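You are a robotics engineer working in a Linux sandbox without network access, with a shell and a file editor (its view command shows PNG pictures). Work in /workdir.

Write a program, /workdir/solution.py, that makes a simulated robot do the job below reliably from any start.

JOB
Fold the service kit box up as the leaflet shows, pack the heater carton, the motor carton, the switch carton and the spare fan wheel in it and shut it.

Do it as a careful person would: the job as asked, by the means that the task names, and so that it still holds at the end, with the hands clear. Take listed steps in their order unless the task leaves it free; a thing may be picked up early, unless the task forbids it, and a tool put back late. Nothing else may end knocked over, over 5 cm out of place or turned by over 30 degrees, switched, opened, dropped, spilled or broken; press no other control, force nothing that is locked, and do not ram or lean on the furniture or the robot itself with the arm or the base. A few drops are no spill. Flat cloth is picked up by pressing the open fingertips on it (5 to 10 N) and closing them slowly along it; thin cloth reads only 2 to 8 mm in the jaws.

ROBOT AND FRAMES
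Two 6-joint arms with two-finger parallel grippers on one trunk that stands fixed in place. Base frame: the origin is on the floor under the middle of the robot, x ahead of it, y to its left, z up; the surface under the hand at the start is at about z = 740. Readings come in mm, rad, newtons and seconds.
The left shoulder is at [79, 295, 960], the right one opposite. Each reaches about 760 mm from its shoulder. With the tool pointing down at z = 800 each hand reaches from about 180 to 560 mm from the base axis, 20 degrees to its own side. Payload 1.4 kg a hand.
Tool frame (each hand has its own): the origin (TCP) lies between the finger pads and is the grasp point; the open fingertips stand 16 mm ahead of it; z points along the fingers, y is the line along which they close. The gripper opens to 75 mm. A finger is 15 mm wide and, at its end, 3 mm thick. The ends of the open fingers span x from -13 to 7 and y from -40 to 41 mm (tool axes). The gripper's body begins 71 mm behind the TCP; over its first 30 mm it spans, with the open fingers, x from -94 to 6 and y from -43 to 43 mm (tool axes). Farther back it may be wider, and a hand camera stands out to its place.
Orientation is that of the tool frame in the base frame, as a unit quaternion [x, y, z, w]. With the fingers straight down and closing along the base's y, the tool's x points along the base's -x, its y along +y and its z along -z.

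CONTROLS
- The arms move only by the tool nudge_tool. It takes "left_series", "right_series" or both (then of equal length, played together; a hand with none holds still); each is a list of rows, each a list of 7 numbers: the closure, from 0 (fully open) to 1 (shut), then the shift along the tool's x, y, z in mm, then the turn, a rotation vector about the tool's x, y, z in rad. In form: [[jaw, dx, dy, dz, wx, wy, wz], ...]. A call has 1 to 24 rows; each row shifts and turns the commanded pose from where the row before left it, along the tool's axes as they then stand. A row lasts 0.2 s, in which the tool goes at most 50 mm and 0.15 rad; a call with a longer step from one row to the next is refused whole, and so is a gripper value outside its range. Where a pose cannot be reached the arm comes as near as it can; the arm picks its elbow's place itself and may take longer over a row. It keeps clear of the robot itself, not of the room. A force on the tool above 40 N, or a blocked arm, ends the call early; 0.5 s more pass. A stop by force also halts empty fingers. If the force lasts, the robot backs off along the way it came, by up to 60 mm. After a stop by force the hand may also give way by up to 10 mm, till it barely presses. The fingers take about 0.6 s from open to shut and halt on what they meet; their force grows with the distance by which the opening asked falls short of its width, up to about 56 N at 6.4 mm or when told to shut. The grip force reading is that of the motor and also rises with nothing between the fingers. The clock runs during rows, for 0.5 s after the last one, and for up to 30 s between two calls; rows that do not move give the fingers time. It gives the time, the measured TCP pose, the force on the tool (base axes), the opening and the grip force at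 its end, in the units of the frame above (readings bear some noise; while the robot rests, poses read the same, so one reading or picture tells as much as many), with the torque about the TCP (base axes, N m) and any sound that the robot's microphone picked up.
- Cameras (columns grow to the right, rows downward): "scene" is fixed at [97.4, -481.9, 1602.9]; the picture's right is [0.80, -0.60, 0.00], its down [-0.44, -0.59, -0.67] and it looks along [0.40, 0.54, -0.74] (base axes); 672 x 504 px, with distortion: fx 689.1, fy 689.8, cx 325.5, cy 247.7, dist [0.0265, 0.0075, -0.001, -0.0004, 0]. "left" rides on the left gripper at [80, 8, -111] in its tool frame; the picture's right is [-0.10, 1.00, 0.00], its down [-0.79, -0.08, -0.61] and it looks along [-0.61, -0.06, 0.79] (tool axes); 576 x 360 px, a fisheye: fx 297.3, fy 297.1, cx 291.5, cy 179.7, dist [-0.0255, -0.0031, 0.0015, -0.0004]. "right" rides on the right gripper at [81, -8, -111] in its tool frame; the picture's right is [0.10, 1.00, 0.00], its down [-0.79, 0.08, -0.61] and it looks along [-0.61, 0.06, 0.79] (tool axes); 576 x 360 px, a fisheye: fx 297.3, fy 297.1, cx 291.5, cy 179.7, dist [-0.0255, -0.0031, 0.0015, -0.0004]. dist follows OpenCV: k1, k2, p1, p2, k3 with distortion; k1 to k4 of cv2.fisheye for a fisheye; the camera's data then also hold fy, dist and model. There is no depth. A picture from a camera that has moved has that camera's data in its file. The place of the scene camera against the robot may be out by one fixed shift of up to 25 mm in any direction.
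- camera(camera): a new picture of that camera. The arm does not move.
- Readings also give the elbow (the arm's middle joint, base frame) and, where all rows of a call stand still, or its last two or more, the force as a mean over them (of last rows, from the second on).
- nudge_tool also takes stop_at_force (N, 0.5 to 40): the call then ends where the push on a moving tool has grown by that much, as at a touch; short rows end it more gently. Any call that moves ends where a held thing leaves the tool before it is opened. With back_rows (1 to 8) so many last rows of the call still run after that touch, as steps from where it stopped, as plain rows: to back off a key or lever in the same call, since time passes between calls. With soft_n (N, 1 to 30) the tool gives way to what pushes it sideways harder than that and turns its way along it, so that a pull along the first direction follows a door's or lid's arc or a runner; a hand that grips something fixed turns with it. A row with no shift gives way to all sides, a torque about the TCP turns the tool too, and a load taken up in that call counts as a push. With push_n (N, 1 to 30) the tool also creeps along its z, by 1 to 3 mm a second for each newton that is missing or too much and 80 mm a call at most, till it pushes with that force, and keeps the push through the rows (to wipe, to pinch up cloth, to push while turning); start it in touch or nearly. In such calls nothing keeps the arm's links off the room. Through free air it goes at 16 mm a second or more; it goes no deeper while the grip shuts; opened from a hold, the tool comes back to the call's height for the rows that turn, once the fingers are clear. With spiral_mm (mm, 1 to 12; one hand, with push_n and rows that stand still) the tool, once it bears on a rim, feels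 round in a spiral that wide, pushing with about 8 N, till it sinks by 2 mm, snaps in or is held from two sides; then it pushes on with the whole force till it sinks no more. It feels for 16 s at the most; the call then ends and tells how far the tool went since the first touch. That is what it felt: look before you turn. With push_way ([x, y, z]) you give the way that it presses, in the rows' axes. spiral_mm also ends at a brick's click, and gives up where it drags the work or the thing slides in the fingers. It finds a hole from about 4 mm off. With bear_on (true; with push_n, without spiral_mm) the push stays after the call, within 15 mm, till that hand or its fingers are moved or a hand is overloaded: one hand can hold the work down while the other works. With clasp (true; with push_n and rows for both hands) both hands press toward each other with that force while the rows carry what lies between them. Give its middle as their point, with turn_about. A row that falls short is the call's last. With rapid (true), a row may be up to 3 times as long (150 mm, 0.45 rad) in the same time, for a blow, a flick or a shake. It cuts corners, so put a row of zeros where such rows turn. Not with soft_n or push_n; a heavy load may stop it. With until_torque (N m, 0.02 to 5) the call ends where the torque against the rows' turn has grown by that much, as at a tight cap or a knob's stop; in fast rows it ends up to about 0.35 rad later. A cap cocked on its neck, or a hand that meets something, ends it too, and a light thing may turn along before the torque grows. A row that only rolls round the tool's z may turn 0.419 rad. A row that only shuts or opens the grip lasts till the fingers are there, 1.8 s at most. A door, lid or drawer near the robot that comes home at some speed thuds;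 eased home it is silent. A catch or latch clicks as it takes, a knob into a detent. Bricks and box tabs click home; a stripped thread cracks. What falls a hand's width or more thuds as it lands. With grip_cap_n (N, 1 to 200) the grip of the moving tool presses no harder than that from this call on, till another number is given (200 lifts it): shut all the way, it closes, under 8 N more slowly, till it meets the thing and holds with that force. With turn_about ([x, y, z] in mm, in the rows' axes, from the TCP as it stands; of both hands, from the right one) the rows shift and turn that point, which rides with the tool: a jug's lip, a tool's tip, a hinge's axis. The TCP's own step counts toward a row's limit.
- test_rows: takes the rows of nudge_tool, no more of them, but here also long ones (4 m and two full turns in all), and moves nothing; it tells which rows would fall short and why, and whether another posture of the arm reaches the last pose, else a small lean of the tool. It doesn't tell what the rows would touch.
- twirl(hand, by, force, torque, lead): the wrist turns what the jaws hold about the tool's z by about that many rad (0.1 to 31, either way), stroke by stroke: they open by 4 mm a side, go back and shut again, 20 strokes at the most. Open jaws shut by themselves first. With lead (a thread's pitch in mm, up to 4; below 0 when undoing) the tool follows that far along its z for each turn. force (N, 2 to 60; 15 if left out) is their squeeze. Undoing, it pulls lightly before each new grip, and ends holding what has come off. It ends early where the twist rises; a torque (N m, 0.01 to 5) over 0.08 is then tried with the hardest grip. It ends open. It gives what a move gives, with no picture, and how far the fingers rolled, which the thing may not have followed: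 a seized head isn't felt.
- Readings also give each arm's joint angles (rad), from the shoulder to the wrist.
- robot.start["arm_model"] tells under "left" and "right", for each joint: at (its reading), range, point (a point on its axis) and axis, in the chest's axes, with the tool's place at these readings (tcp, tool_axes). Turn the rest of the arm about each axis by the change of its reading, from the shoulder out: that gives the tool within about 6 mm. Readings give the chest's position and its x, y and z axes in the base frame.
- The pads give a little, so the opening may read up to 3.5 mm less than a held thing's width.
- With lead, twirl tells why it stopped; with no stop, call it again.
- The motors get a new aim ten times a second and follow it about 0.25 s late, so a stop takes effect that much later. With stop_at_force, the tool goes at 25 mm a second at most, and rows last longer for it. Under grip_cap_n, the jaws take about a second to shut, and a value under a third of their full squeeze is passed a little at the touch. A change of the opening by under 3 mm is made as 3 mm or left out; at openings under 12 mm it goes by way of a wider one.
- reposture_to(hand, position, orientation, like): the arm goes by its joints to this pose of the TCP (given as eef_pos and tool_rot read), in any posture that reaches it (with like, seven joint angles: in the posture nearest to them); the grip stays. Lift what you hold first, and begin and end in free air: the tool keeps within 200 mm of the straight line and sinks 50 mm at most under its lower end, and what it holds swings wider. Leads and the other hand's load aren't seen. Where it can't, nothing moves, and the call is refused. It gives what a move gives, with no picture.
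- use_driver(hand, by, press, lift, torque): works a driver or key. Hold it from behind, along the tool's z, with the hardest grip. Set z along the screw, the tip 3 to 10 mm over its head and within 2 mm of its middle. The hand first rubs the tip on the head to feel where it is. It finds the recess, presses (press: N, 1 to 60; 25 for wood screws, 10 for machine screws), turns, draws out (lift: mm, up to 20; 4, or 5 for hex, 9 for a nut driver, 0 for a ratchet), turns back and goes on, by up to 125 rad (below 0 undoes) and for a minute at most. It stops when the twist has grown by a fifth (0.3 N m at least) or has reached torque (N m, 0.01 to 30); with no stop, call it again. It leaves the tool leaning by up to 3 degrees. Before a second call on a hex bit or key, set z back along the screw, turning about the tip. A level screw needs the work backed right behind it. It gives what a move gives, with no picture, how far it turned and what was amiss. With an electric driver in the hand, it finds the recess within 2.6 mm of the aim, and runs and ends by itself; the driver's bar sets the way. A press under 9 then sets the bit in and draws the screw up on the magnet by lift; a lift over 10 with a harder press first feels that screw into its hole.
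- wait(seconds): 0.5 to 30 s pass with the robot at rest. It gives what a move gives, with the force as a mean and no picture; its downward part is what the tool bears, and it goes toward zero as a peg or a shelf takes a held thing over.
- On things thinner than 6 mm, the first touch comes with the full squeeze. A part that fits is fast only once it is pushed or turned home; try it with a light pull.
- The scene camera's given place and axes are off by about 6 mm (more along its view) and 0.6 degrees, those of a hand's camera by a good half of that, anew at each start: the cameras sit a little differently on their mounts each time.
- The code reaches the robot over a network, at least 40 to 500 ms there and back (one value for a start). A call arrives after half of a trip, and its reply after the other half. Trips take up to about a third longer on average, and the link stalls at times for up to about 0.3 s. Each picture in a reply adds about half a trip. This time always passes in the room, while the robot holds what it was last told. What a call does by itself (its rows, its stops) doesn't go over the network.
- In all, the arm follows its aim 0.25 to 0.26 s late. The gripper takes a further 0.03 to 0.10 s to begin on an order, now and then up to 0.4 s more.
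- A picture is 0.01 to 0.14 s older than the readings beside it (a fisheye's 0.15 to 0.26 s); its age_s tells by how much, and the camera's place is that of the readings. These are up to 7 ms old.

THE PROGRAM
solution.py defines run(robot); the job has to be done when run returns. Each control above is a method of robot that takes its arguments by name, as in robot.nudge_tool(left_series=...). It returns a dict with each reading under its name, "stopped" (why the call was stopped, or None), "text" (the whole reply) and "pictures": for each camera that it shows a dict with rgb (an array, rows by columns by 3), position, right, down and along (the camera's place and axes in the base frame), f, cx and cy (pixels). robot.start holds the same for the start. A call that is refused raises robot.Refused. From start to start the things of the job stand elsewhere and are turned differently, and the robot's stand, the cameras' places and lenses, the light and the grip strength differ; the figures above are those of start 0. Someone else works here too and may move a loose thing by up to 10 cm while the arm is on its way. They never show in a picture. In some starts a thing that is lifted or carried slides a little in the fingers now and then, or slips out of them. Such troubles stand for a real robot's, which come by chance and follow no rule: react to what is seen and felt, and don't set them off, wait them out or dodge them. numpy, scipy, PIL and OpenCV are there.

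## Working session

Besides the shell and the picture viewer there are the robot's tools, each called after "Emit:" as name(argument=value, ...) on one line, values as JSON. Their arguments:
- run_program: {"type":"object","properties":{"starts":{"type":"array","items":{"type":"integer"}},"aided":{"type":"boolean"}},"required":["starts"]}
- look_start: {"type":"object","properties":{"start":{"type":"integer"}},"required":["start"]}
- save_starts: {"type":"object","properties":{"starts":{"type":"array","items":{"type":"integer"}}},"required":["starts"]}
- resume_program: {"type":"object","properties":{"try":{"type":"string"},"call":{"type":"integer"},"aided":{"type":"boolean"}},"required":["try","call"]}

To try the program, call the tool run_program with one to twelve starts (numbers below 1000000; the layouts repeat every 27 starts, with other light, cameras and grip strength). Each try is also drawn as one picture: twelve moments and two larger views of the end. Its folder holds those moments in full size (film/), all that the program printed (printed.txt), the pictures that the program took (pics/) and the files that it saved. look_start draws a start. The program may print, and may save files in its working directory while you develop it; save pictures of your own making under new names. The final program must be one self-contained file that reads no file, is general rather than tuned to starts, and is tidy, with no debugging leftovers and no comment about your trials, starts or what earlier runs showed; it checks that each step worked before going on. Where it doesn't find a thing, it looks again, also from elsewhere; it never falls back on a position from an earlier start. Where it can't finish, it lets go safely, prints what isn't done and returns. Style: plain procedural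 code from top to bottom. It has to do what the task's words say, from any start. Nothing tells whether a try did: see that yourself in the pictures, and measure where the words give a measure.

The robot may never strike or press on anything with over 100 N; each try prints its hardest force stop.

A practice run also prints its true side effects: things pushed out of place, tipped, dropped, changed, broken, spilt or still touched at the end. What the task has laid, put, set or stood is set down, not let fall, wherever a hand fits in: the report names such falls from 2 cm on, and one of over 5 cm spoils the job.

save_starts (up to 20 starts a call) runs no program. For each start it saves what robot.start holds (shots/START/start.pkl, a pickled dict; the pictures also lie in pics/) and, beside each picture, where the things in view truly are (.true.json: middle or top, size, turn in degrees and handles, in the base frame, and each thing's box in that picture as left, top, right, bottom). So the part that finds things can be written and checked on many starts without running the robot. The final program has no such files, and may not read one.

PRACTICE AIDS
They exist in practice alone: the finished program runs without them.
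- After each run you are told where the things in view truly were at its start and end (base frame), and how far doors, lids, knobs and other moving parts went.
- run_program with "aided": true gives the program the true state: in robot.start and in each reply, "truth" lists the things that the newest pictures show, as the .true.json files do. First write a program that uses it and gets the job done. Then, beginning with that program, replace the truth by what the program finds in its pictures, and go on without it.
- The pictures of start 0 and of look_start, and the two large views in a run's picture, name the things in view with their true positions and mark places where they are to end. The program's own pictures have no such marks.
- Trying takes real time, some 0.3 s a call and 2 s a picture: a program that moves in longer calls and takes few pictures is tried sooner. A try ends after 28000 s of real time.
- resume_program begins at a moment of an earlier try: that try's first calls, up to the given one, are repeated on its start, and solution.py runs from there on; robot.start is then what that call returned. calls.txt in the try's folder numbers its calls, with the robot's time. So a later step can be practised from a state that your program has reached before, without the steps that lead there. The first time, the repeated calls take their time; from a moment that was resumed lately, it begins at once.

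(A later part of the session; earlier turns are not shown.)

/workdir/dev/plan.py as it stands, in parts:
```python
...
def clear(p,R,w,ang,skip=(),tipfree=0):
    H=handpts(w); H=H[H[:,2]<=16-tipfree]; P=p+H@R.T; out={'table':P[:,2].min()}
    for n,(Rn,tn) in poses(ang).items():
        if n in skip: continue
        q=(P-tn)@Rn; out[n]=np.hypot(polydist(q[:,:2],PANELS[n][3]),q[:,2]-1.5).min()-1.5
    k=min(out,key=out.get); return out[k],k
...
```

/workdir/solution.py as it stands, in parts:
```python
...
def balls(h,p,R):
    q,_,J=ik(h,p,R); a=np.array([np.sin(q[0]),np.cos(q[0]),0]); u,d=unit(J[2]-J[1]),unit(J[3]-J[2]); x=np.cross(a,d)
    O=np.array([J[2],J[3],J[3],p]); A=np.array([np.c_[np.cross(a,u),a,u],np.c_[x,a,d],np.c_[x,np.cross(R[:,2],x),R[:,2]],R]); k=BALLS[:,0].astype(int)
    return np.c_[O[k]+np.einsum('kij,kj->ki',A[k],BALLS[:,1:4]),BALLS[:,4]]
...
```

```bash
cd /workdir; python3 - <<'E'
import cv2,numpy as np
ims=[]
for k in (1,2,6,7,8,10,13,14,16,19,21,25):
    im=cv2.resize(cv2.imread(f'shots/{k}/pics/000_scene.png'),None,fx=.62,fy=.62,interpolation=cv2.INTER_AREA); cv2.putText(im,str(k),(5,22),0,.8,(0,255,255),2); ims.append(im)
cv2.imwrite('v/s.png',np.vstack([np.hstack(ims[i:i+4]) for i in range(0,12,4)]))
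E
```

```text
(no output)
```

View /workdir/v/s.png

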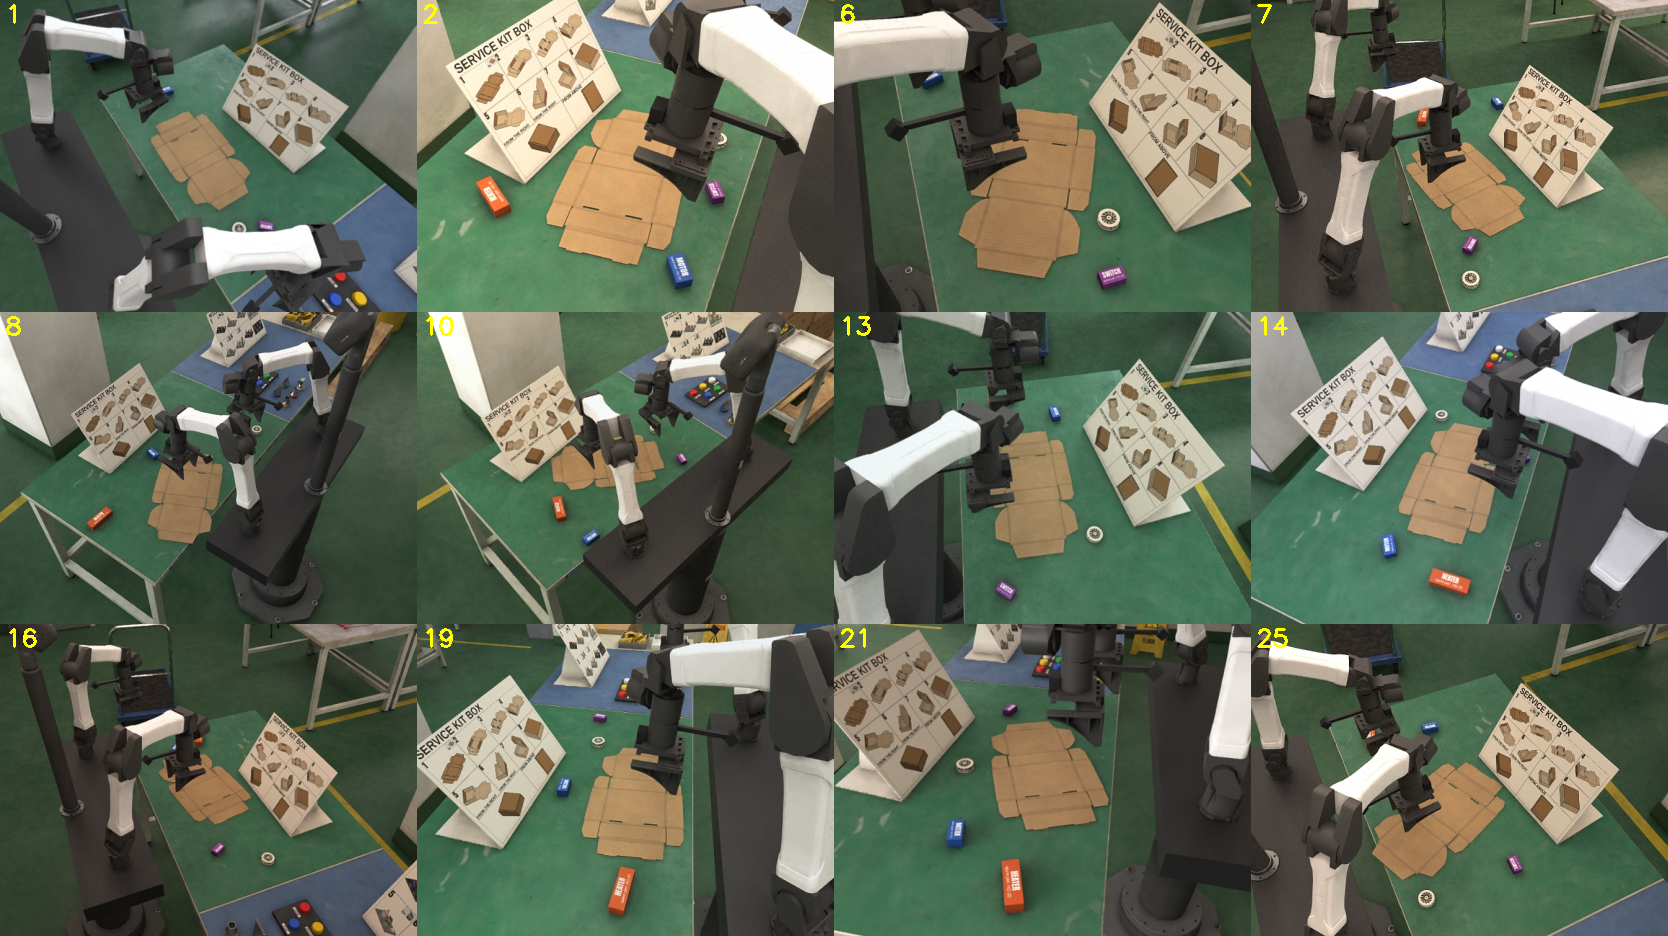

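```bash
mkdir -p /workdir/src; cd /workdir/src; cat > a_base.py <<'E'
"""Fold the service kit box, pack the four parts into it and shut it.

Lengths are in mm, forces in N and angles in degrees (joint angles in rad). The hand cameras do all the seeing.
The box frame has its origin under the middle of the floor panel, y toward the lid, z up and x toward the robot;
where the lid points to the robot's left it is a mirrored frame, so that one set of moves serves both ways round.
"""
import itertools
from collections import namedtuple
from types import SimpleNamespace

import cv2
import numpy as np
from scipy.ndimage import gaussian_filter, map_coordinates
from scipy.optimize import least_squares
from scipy.spatial.distance import cdist
from scipy.spatial.transform import Rotation

HANDS = ('left', 'right')
SIDE = {'left': 1, 'right': -1}
EX, EY, UP = np.eye(3)
TABLE = 740.
S = SimpleNamespace()  # what is known about the robot, the box and the parts


class Trouble(Exception):
    """A step went wrong and may be tried again."""


class GiveUp(Exception):
    """A step cannot be finished."""


# ---------------------------------------------------------------- geometry

def unit(v):
    return np.asarray(v, float) / np.linalg.norm(v)


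def cross(a, b):
    return np.array([a[1] * b[2] - a[2] * b[1], a[2] * b[0] - a[0] * b[2], a[0] * b[1] - a[1] * b[0]])


def rotation(vector):
    return cv2.Rodrigues(np.asarray(vector, float))[0]


def turn(axis, degrees):
    return rotation(np.radians(degrees) * axis)


def turn_vector(R):
    return Rotation.from_matrix(R).as_rotvec()


def frame(z, x):
    z = unit(z)
    x = unit(x - z * (x @ z))
    return np.array([x, cross(z, x), z]).T


def sin(degrees):
    return np.sin(np.radians(degrees))


def cos(degrees):
    return np.cos(np.radians(degrees))


def wrap(degrees, period=360):
    return (degrees + period / 2) % period - period / 2


def outside(points, outline):
    """Distance of plane points from a convex, counter-clockwise outline; 0 within it."""
    edges = np.roll(outline, -1, 0) - outline
    offsets = points[:, None] - outline
    along = np.clip((offsets * edges).sum(2) / (edges * edges).sum(1), 0, 1)
    beyond = (offsets[..., 0] * edges[:, 1] > offsets[..., 1] * edges[:, 0]).any(1)
    return beyond * np.linalg.norm(offsets - along[..., None] * edges, axis=2).min(1)


# ---------------------------------------------------------------- the arms

LOW = np.array([-2.58, -1.536, 0.035, -1.536, -1.536, -2.059])
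HIGH = np.array([2.58, 2.059, 3.054, 1.536, 1.536, 2.059])
STIFFNESS = np.array([80., 80, 80, 10, 10, 10])  # N m per rad
UPPER_ARM, FOREARM, WRIST, ELBOW_OFFSET = 264., 252.3, 74., 0.2402
TIP = 16.  # poses are those of the point between the fingertips, this far ahead of the TCP
WRIST_TO_TIP = np.array([44.4, 0, 182.2])


def shoulder(hand):
    return np.array([60., 300. * SIDE[hand], 960.])


def inverse(hand, p, R):
    """Joint angles for a pose, and how much farther the arm could stretch."""
    wrist = p - R @ WRIST_TO_TIP - shoulder(hand)
    yaw = np.arctan2(wrist[1], wrist[0])
    out = np.array([np.cos(yaw), np.sin(yaw), 0])
    across, z = cross(UP, out), R[:, 2]
    pitch = np.arctan2(z @ out, z[2]) % (2 * np.pi)
    link = np.sin(pitch) * out + np.cos(pitch) * UP
    x = cross(across, link)
    span = wrist - WRIST * link - 20 * out
    length = np.linalg.norm(span)
    bend = np.arccos(np.clip((length ** 2 - UPPER_ARM ** 2 - FOREARM ** 2) / (2 * UPPER_ARM * FOREARM), -1, 1))
    lift = np.arctan2(span @ out, span[2]) - np.arctan2(FOREARM * np.sin(bend), UPPER_ARM + FOREARM * np.cos(bend))
    elbow = bend + ELBOW_OFFSET
    roll = np.arctan2(R[:, 0] @ cross(z, x), R[:, 0] @ x)
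    q = np.array([-yaw, lift, elbow, pitch - lift - elbow, np.arcsin(np.clip(z @ across, -1, 1)), -roll])
    return q, UPPER_ARM + FOREARM - length


def forward(hand, q):
    """Pose of the fingertips, and the axis and place of each joint."""
    out = np.array([np.cos(q[0]), -np.sin(q[0]), 0])
    across = cross(UP, out)
    links = [np.sin(a) * out + np.cos(a) * UP for a in (q[1], q[1] + q[2] - ELBOW_OFFSET, q[1] + q[2] + q[3])]
    places = np.cumsum([shoulder(hand), 20 * out, UPPER_ARM * links[0], FOREARM * links[1], WRIST * links[2], 0 * UP], 0)
    swivel = cross(across, links[2])
    z = links[2] * np.cos(q[4]) + across * np.sin(q[4])
    x = swivel * np.cos(q[5]) - cross(z, swivel) * np.sin(q[5])
    R = np.array([x, cross(z, x), z]).T
    return places[5] + R @ WRIST_TO_TIP, R, np.array([-UP, across, across, across, -swivel, -z]), places


def finger_points(step):
    """Surface of one finger in tool axes, with its pad at y = 0 and its back toward +y."""
    depths = [0, 8, 16, 26, 36, 46, 56, 66, 80]
    points = []
    for depth in np.arange(0, 80.1, step):
        thickness = np.interp(depth, depths, [2.8, 4.2, 5.6, 7.5, 11.5, 16, 20, 24, 24])
        edge = -np.interp(depth, depths, [5, 13, 19, 25, 31, 38, 45, 54, 70])
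        points += [(5, thickness, -depth), (edge / 2, thickness, -depth), (edge, .7 * thickness, -depth)]
    return np.array(points)


def hand_model():
    """Points on the hand; the fourth column is the share of the opening by which a point moves."""
    finger = finger_points(10)
    points = [(x, side * y * back, z, side / 2) for x, y, z in finger for side in (1, -1) for back in (0, 1)]
    points += [(x, y, z, 0) for x in np.linspace(-94, 6, 6) for y in np.linspace(-46, 46, 6) for z in (-87, -117)]
    points += [(36 * cos(a) - 44, 36 * sin(a), -z, 0) for z in (136, 161, 186, 211) for a in range(0, 360, 36)]
    points += [(x, 0, -141, 0) for x in (10, 30, 50)]
    points += [(x, y, z, 0) for x in (68, 88, 108) for y in (-26, 0, 26) for z in (-157, -137, -117)]
    return np.array(points)


HAND = hand_model()
SHUT_FINGERS = np.vstack([finger_points(2)[:99] * [1, side, 1] for side in (1, -1)])
# Balls round the forearm (0), the two wrist links (1, 2) and the hand (3): link, centre, radius.
BALLS = np.array([
    (0, 0, 0, -200, 30), (0, 0, 0, -144, 30), (0, 0, 0, -80, 26), (1, 0, 0, -67, 49), (1, -75, -8, -16, 26),
    (1, -85, -13, 19, 13), (1, -85, 19, -15, 15), (1, -81, 13, 14, 17), (1, -50, 0, -2, 32), (2, -2, 0, 4, 36),
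    (2, 0, 0, 60, 22), (3, -95, -52, -79, 12), (3, -95, 54, -82, 12), (3, -50, -50, -81, 9), (3, -50, 57, -71, 11),
    (3, -7, -64, -81, 7), (3, -3, 65, -81, 7), (3, -50, 0, -54, 12), (3, -8, 0, -26, 12), (3, 4, 0, -8, 15),
    (3, 93, 0, -143, 10), (3, 87, 0, -120, 7), (3, 35, 0, -133, 9)])


def hand_points(p, R, width):
    return p + (HAND[:, :3] + np.outer(HAND[:, 3], width * EY)) @ R.T


def arm_balls(hand, p, R):
    _, _, axes, places = forward(hand, inverse(hand, p, R)[0])
    across, swivel = axes[1], -axes[4]
    links = [frame(places[3] - places[2], cross(across, places[3] - places[2])),
             frame(places[4] - places[3], swivel), frame(R[:, 2], swivel), R]
    link = BALLS[:, 0]
    centres = np.array([places[3], places[4], places[4], p])[link]
    return np.c_[centres + np.einsum('kij,kj->ki', np.array(links)[link], BALLS[:, 1:4]), BALLS[:, 4]]


def apart(balls, others):
    return (cdist(balls[:, :3], others[:, :3]) - balls[:, 3, None] - others[:, 3]).min()


E
cat > b_box.py <<'E'
# ---------------------------------------------------------------- the box and the parts

Panel = namedtuple('Panel', 'parent hinge out length outline')
CARD = 3.
ENDS = {'near': 1, 'far': -1}


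def blank_model():
    """The panels as they lie in the flat blank; each one folds up about its hinge."""
    panels = {}

    def add(name, parent, hinge, out, corners):
        outline = cv2.convexHull(np.float32(corners))[:, 0].astype(float)
        length = ((outline - hinge) @ out[:2]).max()
        panels[name] = Panel(parent, np.array([*hinge, CARD / 2]), out, length, outline)

    for name, parent, start, end, widths in (
            ('floor', None, -69, 69, (86.5, 86.5)), ('front', 'floor', -69, -118, (87.5, 87.5)),
            ('top', 'front', -118, -125, (82.5, 82.5)), ('inner', 'top', -125, -170, (82, 80)),
            ('back', 'floor', 69, 118, (85.5, 85.5)), ('lid', 'back', 118, 246, (82, 82)),
            ('flap', 'lid', 246, 286, (77, 65.5))):
        corners = [(sign * x, y) for x, y in zip(widths, (start, end)) for sign in (1, -1)]
        add(name, parent, (0, start), EY * np.sign(end - start), corners)
    for end, sign in ENDS.items():
        for name, parent, hinge, out, corners in (
                ('side', 'floor', (86.5, 0), EX, [(86.5, -65.5), (135, -65.5), (135, 65.5), (86.5, 65.5)]),
                ('front ear', end + ' side', (106.5, -65.5), -EY,
                 [(89, -124), (123, -124), (133.5, -103), (133.5, -65.5), (89, -65.5)]),
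                ('back ear', end + ' side', (106.5, 65.5), EY,
                 [(89, 65.5), (133.5, 65.5), (133.5, 101), (123, 122), (89, 122)]),
                ('wing', 'lid', (82, 196), EX,
                 [(82, 124), (91, 127), (101, 135), (112, 150), (122, 169), (122, 224), (82, 239)])):
            add(f'{end} {name}', parent, np.multiply(hinge, (sign, 1)), out * (sign, 1, 1),
                np.multiply(corners, (sign, 1)))
    return panels


PANELS = blank_model()
SIDES, FRONT_EARS, BACK_EARS, WINGS = ([f'{end} {name}' for end in ENDS]
                                       for name in ('side', 'front ear', 'back ear', 'wing'))
# Size, and place in the box (x, y, turn), in the order of packing.
Part = namedtuple('Part', 'size place')
PARTS = {'heater carton': Part((100, 34, 26), (-20, 33, 0)), 'motor carton': Part((58, 32, 26), (-38, -20, 0)),
         'switch carton': Part((48, 28, 22), (56, 12, 90)), 'spare fan wheel': Part((42, 42, 16), (17, -15, 0))}


def hinge_axis(name):
    return cross(PANELS[name].out, UP)


def folded(angles):
    """Rotation and shift that take each panel from the flat blank to its place at these hinge angles."""
    places = {'floor': (np.eye(3), np.zeros(3))}
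    for name, panel in PANELS.items():
        if panel.parent:
            axes, shift = places[panel.parent]
            R = turn(hinge_axis(name), angles[name])
            places[name] = axes @ R, shift + axes @ (panel.hinge - R @ panel.hinge)
    return places


def bent(changes):
    return {**S.angles, **changes}


def box_frame(pose=None):
    """Origin and axes of the box frame; a pose is x, y and the heading of the lid."""
    x, y, heading = S.pose if pose is None else pose
    return np.array([x, y, TABLE]), turn(UP, heading - 90) * (S.mirror, 1, 1)


def card_gap(points, ignore=()):
    origin, axes = box_frame()
    points = (points - origin) @ axes
    gap = 40.
    for name, (R, shift) in folded(S.angles).items():
        near = (points - shift) @ R - UP * CARD / 2
        near = near[abs(near[:, 2]) < gap]
        if name not in ignore and len(near):
            gap = min(gap, np.hypot(outside(near[:, :2], PANELS[name].outline), near[:, 2]).min() - CARD / 2)
    return gap


def part_points(name, pose):
    """Points all over a part; its pose is x, y, the height of its foot and its heading."""
    grid = [np.linspace(-size / 2, size / 2, size // 15 + 2) for size in PARTS[name].size]
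    return (np.array(list(itertools.product(*grid))) + UP * grid[2][-1]) @ turn(UP, pose[3]).T + pose[:3]


def part_gap(points, ignore=()):
    gap = 40.
    for name, pose in S.parts.items():
        if name not in ignore:
            half = np.array(PARTS[name].size) / 2
            beyond = abs((points - pose[:3]) @ turn(UP, pose[3]) - UP * half[2]) - half
            gap = min(gap, np.linalg.norm(np.maximum(beyond, 0), axis=1).min())
    return gap


E
cat > c_motion.py <<'E'
# ---------------------------------------------------------------- moving

# A pose of the fingertips with an opening (None keeps it) and a force that the hand is to exert at a point.
Aim = namedtuple('Aim', 'p R width force at', defaults=(None, None, None))
Option = namedtuple('Option', 'score hand aims shape')


def other(hand):
    return HANDS[hand == 'left']


def call(control, **arguments):
    try:
        reply = getattr(S.robot, control)(**arguments)
    except S.robot.Refused as refusal:
        raise Trouble(f'{control} was refused: {refusal}')
    if control not in ('camera', 'test_rows'):
        S.reply = reply
        S.clicked |= 'click' in reply['text']
    return reply


def reading(hand):
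    R = Rotation.from_quat(S.reply[hand + '_tool_rot']).as_matrix()
    return S.reply[hand + '_eef_pos'] + TIP * R[:, 2], R


def opening(hand):
    return S.reply[hand + '_opening']


def corrected(hand, q, errors=None):
    """Where the hand truly is at these joint readings, given the errors of the joints and of the shoulder's place."""
    errors = S.errors[hand] if errors is None else errors
    p, R = forward(hand, q + errors[:6])[:2]
    return Aim(p + errors[6:], R)


def actual(hand):
    return corrected(hand, inverse(hand, *reading(hand))[0])


def joints(hand, aim):
    return inverse(hand, aim.p - S.errors[hand][6:], aim.R)[0] - S.errors[hand][:6]


def command(hand, aim):
    """The pose to ask for: the soft joints have to be led beyond the aim to exert its force."""
    q = joints(hand, aim)
    if aim.force is not None:
        axes, places = forward(hand, q + S.errors[hand][:6])[2:]
        lever = (aim.p if aim.at is None else aim.at) - S.errors[hand][6:] - places
        q = q + np.cross(axes, lever / 1000) @ aim.force / STIFFNESS
    return forward(hand, q)[:2]


def in_box(p, R, width=None, force=None, at=None, pose=None):
    origin, axes = box_frame(pose)
    return Aim(origin + axes @ p, axes @ R * (1, S.mirror, 1), width,
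               None if force is None else axes @ force, None if at is None else origin + axes @ at)


def to_box(aim):
    origin, axes = box_frame()
    return Aim((aim.p - origin) @ axes, axes.T @ aim.R * (1, S.mirror, 1), aim.width,
               None if aim.force is None else aim.force @ axes)


def clear_of(aim, up=0, back=0, width=None):
    """An aim without its force, raised and drawn back along the fingers."""
    return Aim(aim.p + UP * up - back * aim.R[:, 2], aim.R, aim.width if width is None else width)


def row(start, end, jaw):
    (p, R), (p_end, R_end) = start, end
    shift = p_end - TIP * R_end[:, 2] - p + TIP * R[:, 2]
    return [float(value) for value in (jaw, *(shift @ R), *turn_vector(R.T @ R_end))]


def move(paths, step=25, spin=.12, again=2, **options):
    """Lead the hands together through their aims, by at most `step` mm and `spin` rad a row."""
    poses = {hand: [S.sent[hand]] for hand in paths}
    jaws = {hand: [S.jaws[hand]] for hand in paths}
    for index in range(max(map(len, paths.values()))):
        legs, count = {}, 1
        for hand, aims in paths.items():
            S.aim[hand] = aim = aims[min(index, len(aims) - 1)]
            (p, R), (p_end, R_end), jaw = poses[hand][-1], command(hand, aim), jaws[hand][-1]
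            jaw_end = jaw if aim.width is None else np.clip(1 - aim.width / 75, 0, 1)
            legs[hand] = p, R, jaw, p_end - p, turn_vector(R.T @ R_end), jaw_end - jaw
            count = max(count, np.linalg.norm(p_end - p) / step, np.linalg.norm(legs[hand][4]) / spin)
        for share in np.linspace(0, 1, int(np.ceil(count)) + 1)[1:]:
            for hand, (p, R, jaw, shift, twist, closing) in legs.items():
                poses[hand].append((p + shift * share, R @ rotation(twist * share)))
                jaws[hand].append(np.clip(jaw + closing * share, 0, 1))
    rows = {hand: list(map(row, poses[hand], poses[hand][1:], jaws[hand][1:])) for hand in paths}
    for first in range(0, max(map(len, rows.values())), 24):
        reply = call('nudge_tool', **{hand + '_series': rows[hand][first:first + 24] for hand in paths}, **options)
        for hand in paths:
            S.sent[hand], S.jaws[hand] = poses[hand][:first + 25][-1], jaws[hand][:first + 25][-1]
        if reply['stopped'] or 'out of reach' in reply['text']:
            S.sent.update({hand: reading(hand) for hand in (HANDS if reply['stopped'] else paths)})
            if again and not S.carried and 'left the tool' in (reply['stopped'] or ''):
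                return move({hand: [S.aim[hand]] * 2 for hand in HANDS}, step, spin, again - 1, **options)
            raise Trouble(reply['stopped'] or 'a pose was out of reach')


def go(hand, aims, **options):
    move({hand: aims}, **options)


def follow(hand, aims, lead=0, gain=.8, **options):
    """Go through the aims with a lead that makes up for the arm's lag; gives the lead for what follows."""
    go(hand, [aim._replace(p=aim.p + lead) for aim in aims], **options)
    lead = lead + gain * (aims[-1].p - actual(hand).p)
    return lead * min(1, 35 / np.linalg.norm(lead))


def trace(hand, aims, **options):
    lead = 0
    for aim in aims:
        lead = follow(hand, [aim], lead, **options)


def set_jaws(hand, width, rows=3, **options):
    go(hand, [S.aim[hand]._replace(width=width)] * rows, **options)


def freedom(hand, aim):
    """How freely the arm takes an aim, in rad or in units of 100 mm; below zero it cannot."""
    sent = command(hand, aim)
    margins = [(hand_points(aim.p, aim.R, aim.width or 0)[HAND[:, 2] < -61, 2].min() - TABLE) / 100]
    if aim.force is not None:
        margins += [1.25 - np.linalg.norm(sent[0] - aim.p) / 100,
                    3 * (.36 - np.linalg.norm(turn_vector(sent[1] @ aim.R.T)))]
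    for p, R in [sent] + [aim[:2]] * (aim.force is not None):
        q, stretch = inverse(hand, p, R)
        points = hand_points(p, R, 40)
        trunk = np.interp(points[:, 2], [850, 930], [178, 150]) - 25 * (HAND[:, 0] > 55)
        margins += [(q - LOW).min(), (HIGH - q).min(), stretch / 100, (points[:, 0] - trunk).min() / 150,
                    (forward(hand, q)[3][3:, 0].min() - 165) / 200]
    return min(margins)


def ranked(candidates, ignore=(), depth=0, gap=None):
    """Options, best first, from (hand, aims, penalty, shape). The hand has to clear the parts, and with `gap`
    also the card from `depth` behind the fingertips on, but for what `ignore` names."""
    options = []
    for hand, aims, penalty, shape in candidates:
        least = .3
        for aim in aims:
            least = min(least, freedom(hand, aim)) if least > 0 else least
        if least > 0:
            options.append(Option(least - penalty, hand, aims, shape))

    def fits(option):
        points = np.array([hand_points(aim.p, aim.R, aim.width or 0) for aim in option.aims])
        return part_gap(points.reshape(-1, 3), ignore) > 3 and (
            gap is None or card_gap(points[:, HAND[:, 2] <= -depth].reshape(-1, 3), ignore) > gap)

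    return list(itertools.islice(filter(fits, sorted(options, key=lambda option: -option.score)), 250))


def passable(*options):
    """Ask the robot whether it can play these options one after the other."""
    rows, last = {hand: [] for hand in HANDS}, dict(S.sent)
    for _, hand, aims, _ in options:
        start, end = joints(hand, S.aim[hand]), joints(hand, aims[0])
        for aim in [corrected(hand, start + (end - start) * share) for share in (.33, .66)] + list(aims):
            rows[hand].append(row(last[hand], command(hand, aim), .5))
            rows[other(hand)].append([.5] + [0.] * 6)
            last[hand] = command(hand, aim)
    return 'fall short' not in call('test_rows', **{hand + '_series': rows[hand] for hand in HANDS})['text']


def choose(options, skip=0):
    """The best option that the robot can play; `skip` passes over those that have been tried."""
    playable = list(itertools.islice(filter(passable, options[:20]), skip + 1))
    if not playable:
        raise Trouble('no arm gets there')
    return playable[-1]


def room(hand, aim):
    """Clearance of a hand, and of what it carries, from the card, the parts, the table and the other arm."""
    points = hand_points(aim.p, aim.R, aim.width)
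    if S.carried and S.carried[0] == hand:
        points = np.vstack([points, aim.p + S.carried[1] @ aim.R.T])
    arms = apart(arm_balls(hand, aim.p, aim.R), arm_balls(other(hand), *actual(other(hand))[:2]))
    return min(card_gap(points), part_gap(points), points[:, 2].min() - TABLE, arms - 10,
               20 + 200 * freedom(hand, aim))


def travel(hand, aim, step=40):
    """Swing through free air to an aim, by a higher way if the direct one is not clear."""
    def raised(pose, height):
        return np.clip(joints(hand, clear_of(pose, height)), LOW + .1, HIGH - .1)

    start = S.aim[hand]
    width = 75 * (1 - S.jaws[hand]) if aim.width is None else aim.width
    routes = [[]] + [[raised(start, height), raised(aim, height)] for height in (40, 90, 150)]
    routes += [[raised(start, height), joints(hand, home(hand)), raised(aim, height)] for height in (60, 130)]
    wanted = min(22, room(hand, clear_of(start, width=width)), room(hand, clear_of(aim, width=width))) - 3
    paths = []
    for route in routes:
        route = [joints(hand, start)] + route + [joints(hand, aim)]
        path = [corrected(hand, q)._replace(width=width) for a, b in zip(route, route[1:])
                for q in np.linspace(a, b, int(abs(b - a).max() / .1) + 2)[1:]]
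        paths.append((min(room(hand, pose) for pose in path), path))
        if paths[-1][0] >= wanted:
            break
    go(hand, max(paths, key=lambda entry: entry[0])[1], step=step, spin=.145)


def home(hand):
    """Beside the box and well above it, with the camera on it."""
    return Aim(np.array([330., 280 * SIDE[hand], 945]), turn(EX, -35 * SIDE[hand]) @ frame(-UP, -EX), 75)


def settle(hand):
    """Name the commanded pose outright, as the relative steps add up small errors."""
    p, R = S.sent[hand]
    call('reposture_to', hand=hand, position=(p - TIP * R[:, 2]).tolist(),
         orientation=Rotation.from_matrix(R).as_quat().tolist())


def go_home(hand):
    if np.linalg.norm(S.aim[hand].p - home(hand).p) > 1:
        travel(hand, home(hand)._replace(width=None))
        set_jaws(hand, 75, grip_cap_n=200)
        settle(hand)


def pointing(hand, p, lean, side=0, roll=0):
    """Fingers down at p, leaning away from the shoulder and to the side, and rolled."""
    out = unit((p - shoulder(hand)) * (1, 1, 0))
    return frame(out * np.tan(np.radians(lean)) + cross(UP, out) * np.tan(np.radians(side)) - UP, turn(UP, roll) @ -out)


E
df -h /workdir | tail -1; du -sh /workdir/runs; awk 'f{print} /^STATE=/{f=1}' /workdir/runs/058_*/solution.py | cut -c1-330; grep -A7 "=== scoop" /workdir/runs/039_*/log.txt | head -3| cut -c1-150;  grep -E "iwl|stroke" /workdir/runs/039_*/log.txt | sed 's/.*|/|/' | head -8 | cut -c1-100; ls /workdir/runs/089_start5/pics | head -3; head -c 600 /workdir/runs/089_start5/pics/$(ls /workdir/runs/089_start5/pics | grep json | head -1)
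```

```text
/dev/vda        252G  2.4G   79G   3% /
861M	/workdir/runs
SP={'wingL':[(-82,196)],'wingR':[(82,196),(82,210)],'flap':[(0,246),(35,246),(-35,246)]}
def run(robot):
    begin(robot,STATE); F,K='left','right'; S.tipped=False; go_home(K); pic('scene'); truebox(); S.ang['back']=28
    k=choose(holds(F,[((0,-15,3),0)])); hold(F,*k[3])
    n='flap'; S.ang['back']=0; o=choose(scoops(n,SP[n],[K])); log(n,o[1],o[3]); ratchet(K,n,*o[3],high=70); retract(K,50); pic(K); pic('scene'); truebox(); status(''); dump('flap_up')
    for n in ('flap','wingR'):
        o=choose(iron_options(n,SP[n],[K])); log('iron',n,o[0],o[3],S.ang['back']); iron(K,n,*o[3]); pic('scene'); truebox(); status(''); dump(n)
    retract(F,90); go_home(F); go_home(K); pic('scene'); truebox(); status(''); dump('open')
=== scoop 0.21999999999999997 ((15, -125), -12, -1, 42)
#154 over l:[14,-147,78] e[-1,-1,4] F[0,-1,1] o62 g0 | 409 25 742 y-169 t0 
  stroke 17 42
  stroke 17 42
|  iwl=59 wt=3
| 409 27 742 y-169 t0 iwl=28
|  iwl=38 wt=5 fwl=11
| 408 27 741 y-169 t0 iwl=42 wt=7 fwl=26
|  iwl=47 wt=9 fwl=42
|  iwl=42 wt=7 fwl=39
|  iwl=28 wt=2 fwl=35
651_scene.json
651_scene.png
653_scene.json
{"position": [277.6, -504.5, 1586.5], "right": [0.7641, -0.645, 0.0], "down": [-0.5329, -0.6313, -0.5635], "along": [0.3635, 0.4306, -0.8261], "f": 527.0, "cx": 325.5, "cy": 247.7, "fy": 527.5, "dist": [0.0265, 0.0075, -0.001, -0.0004, 0], "model": "radial", "age_s": 0.082}
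```

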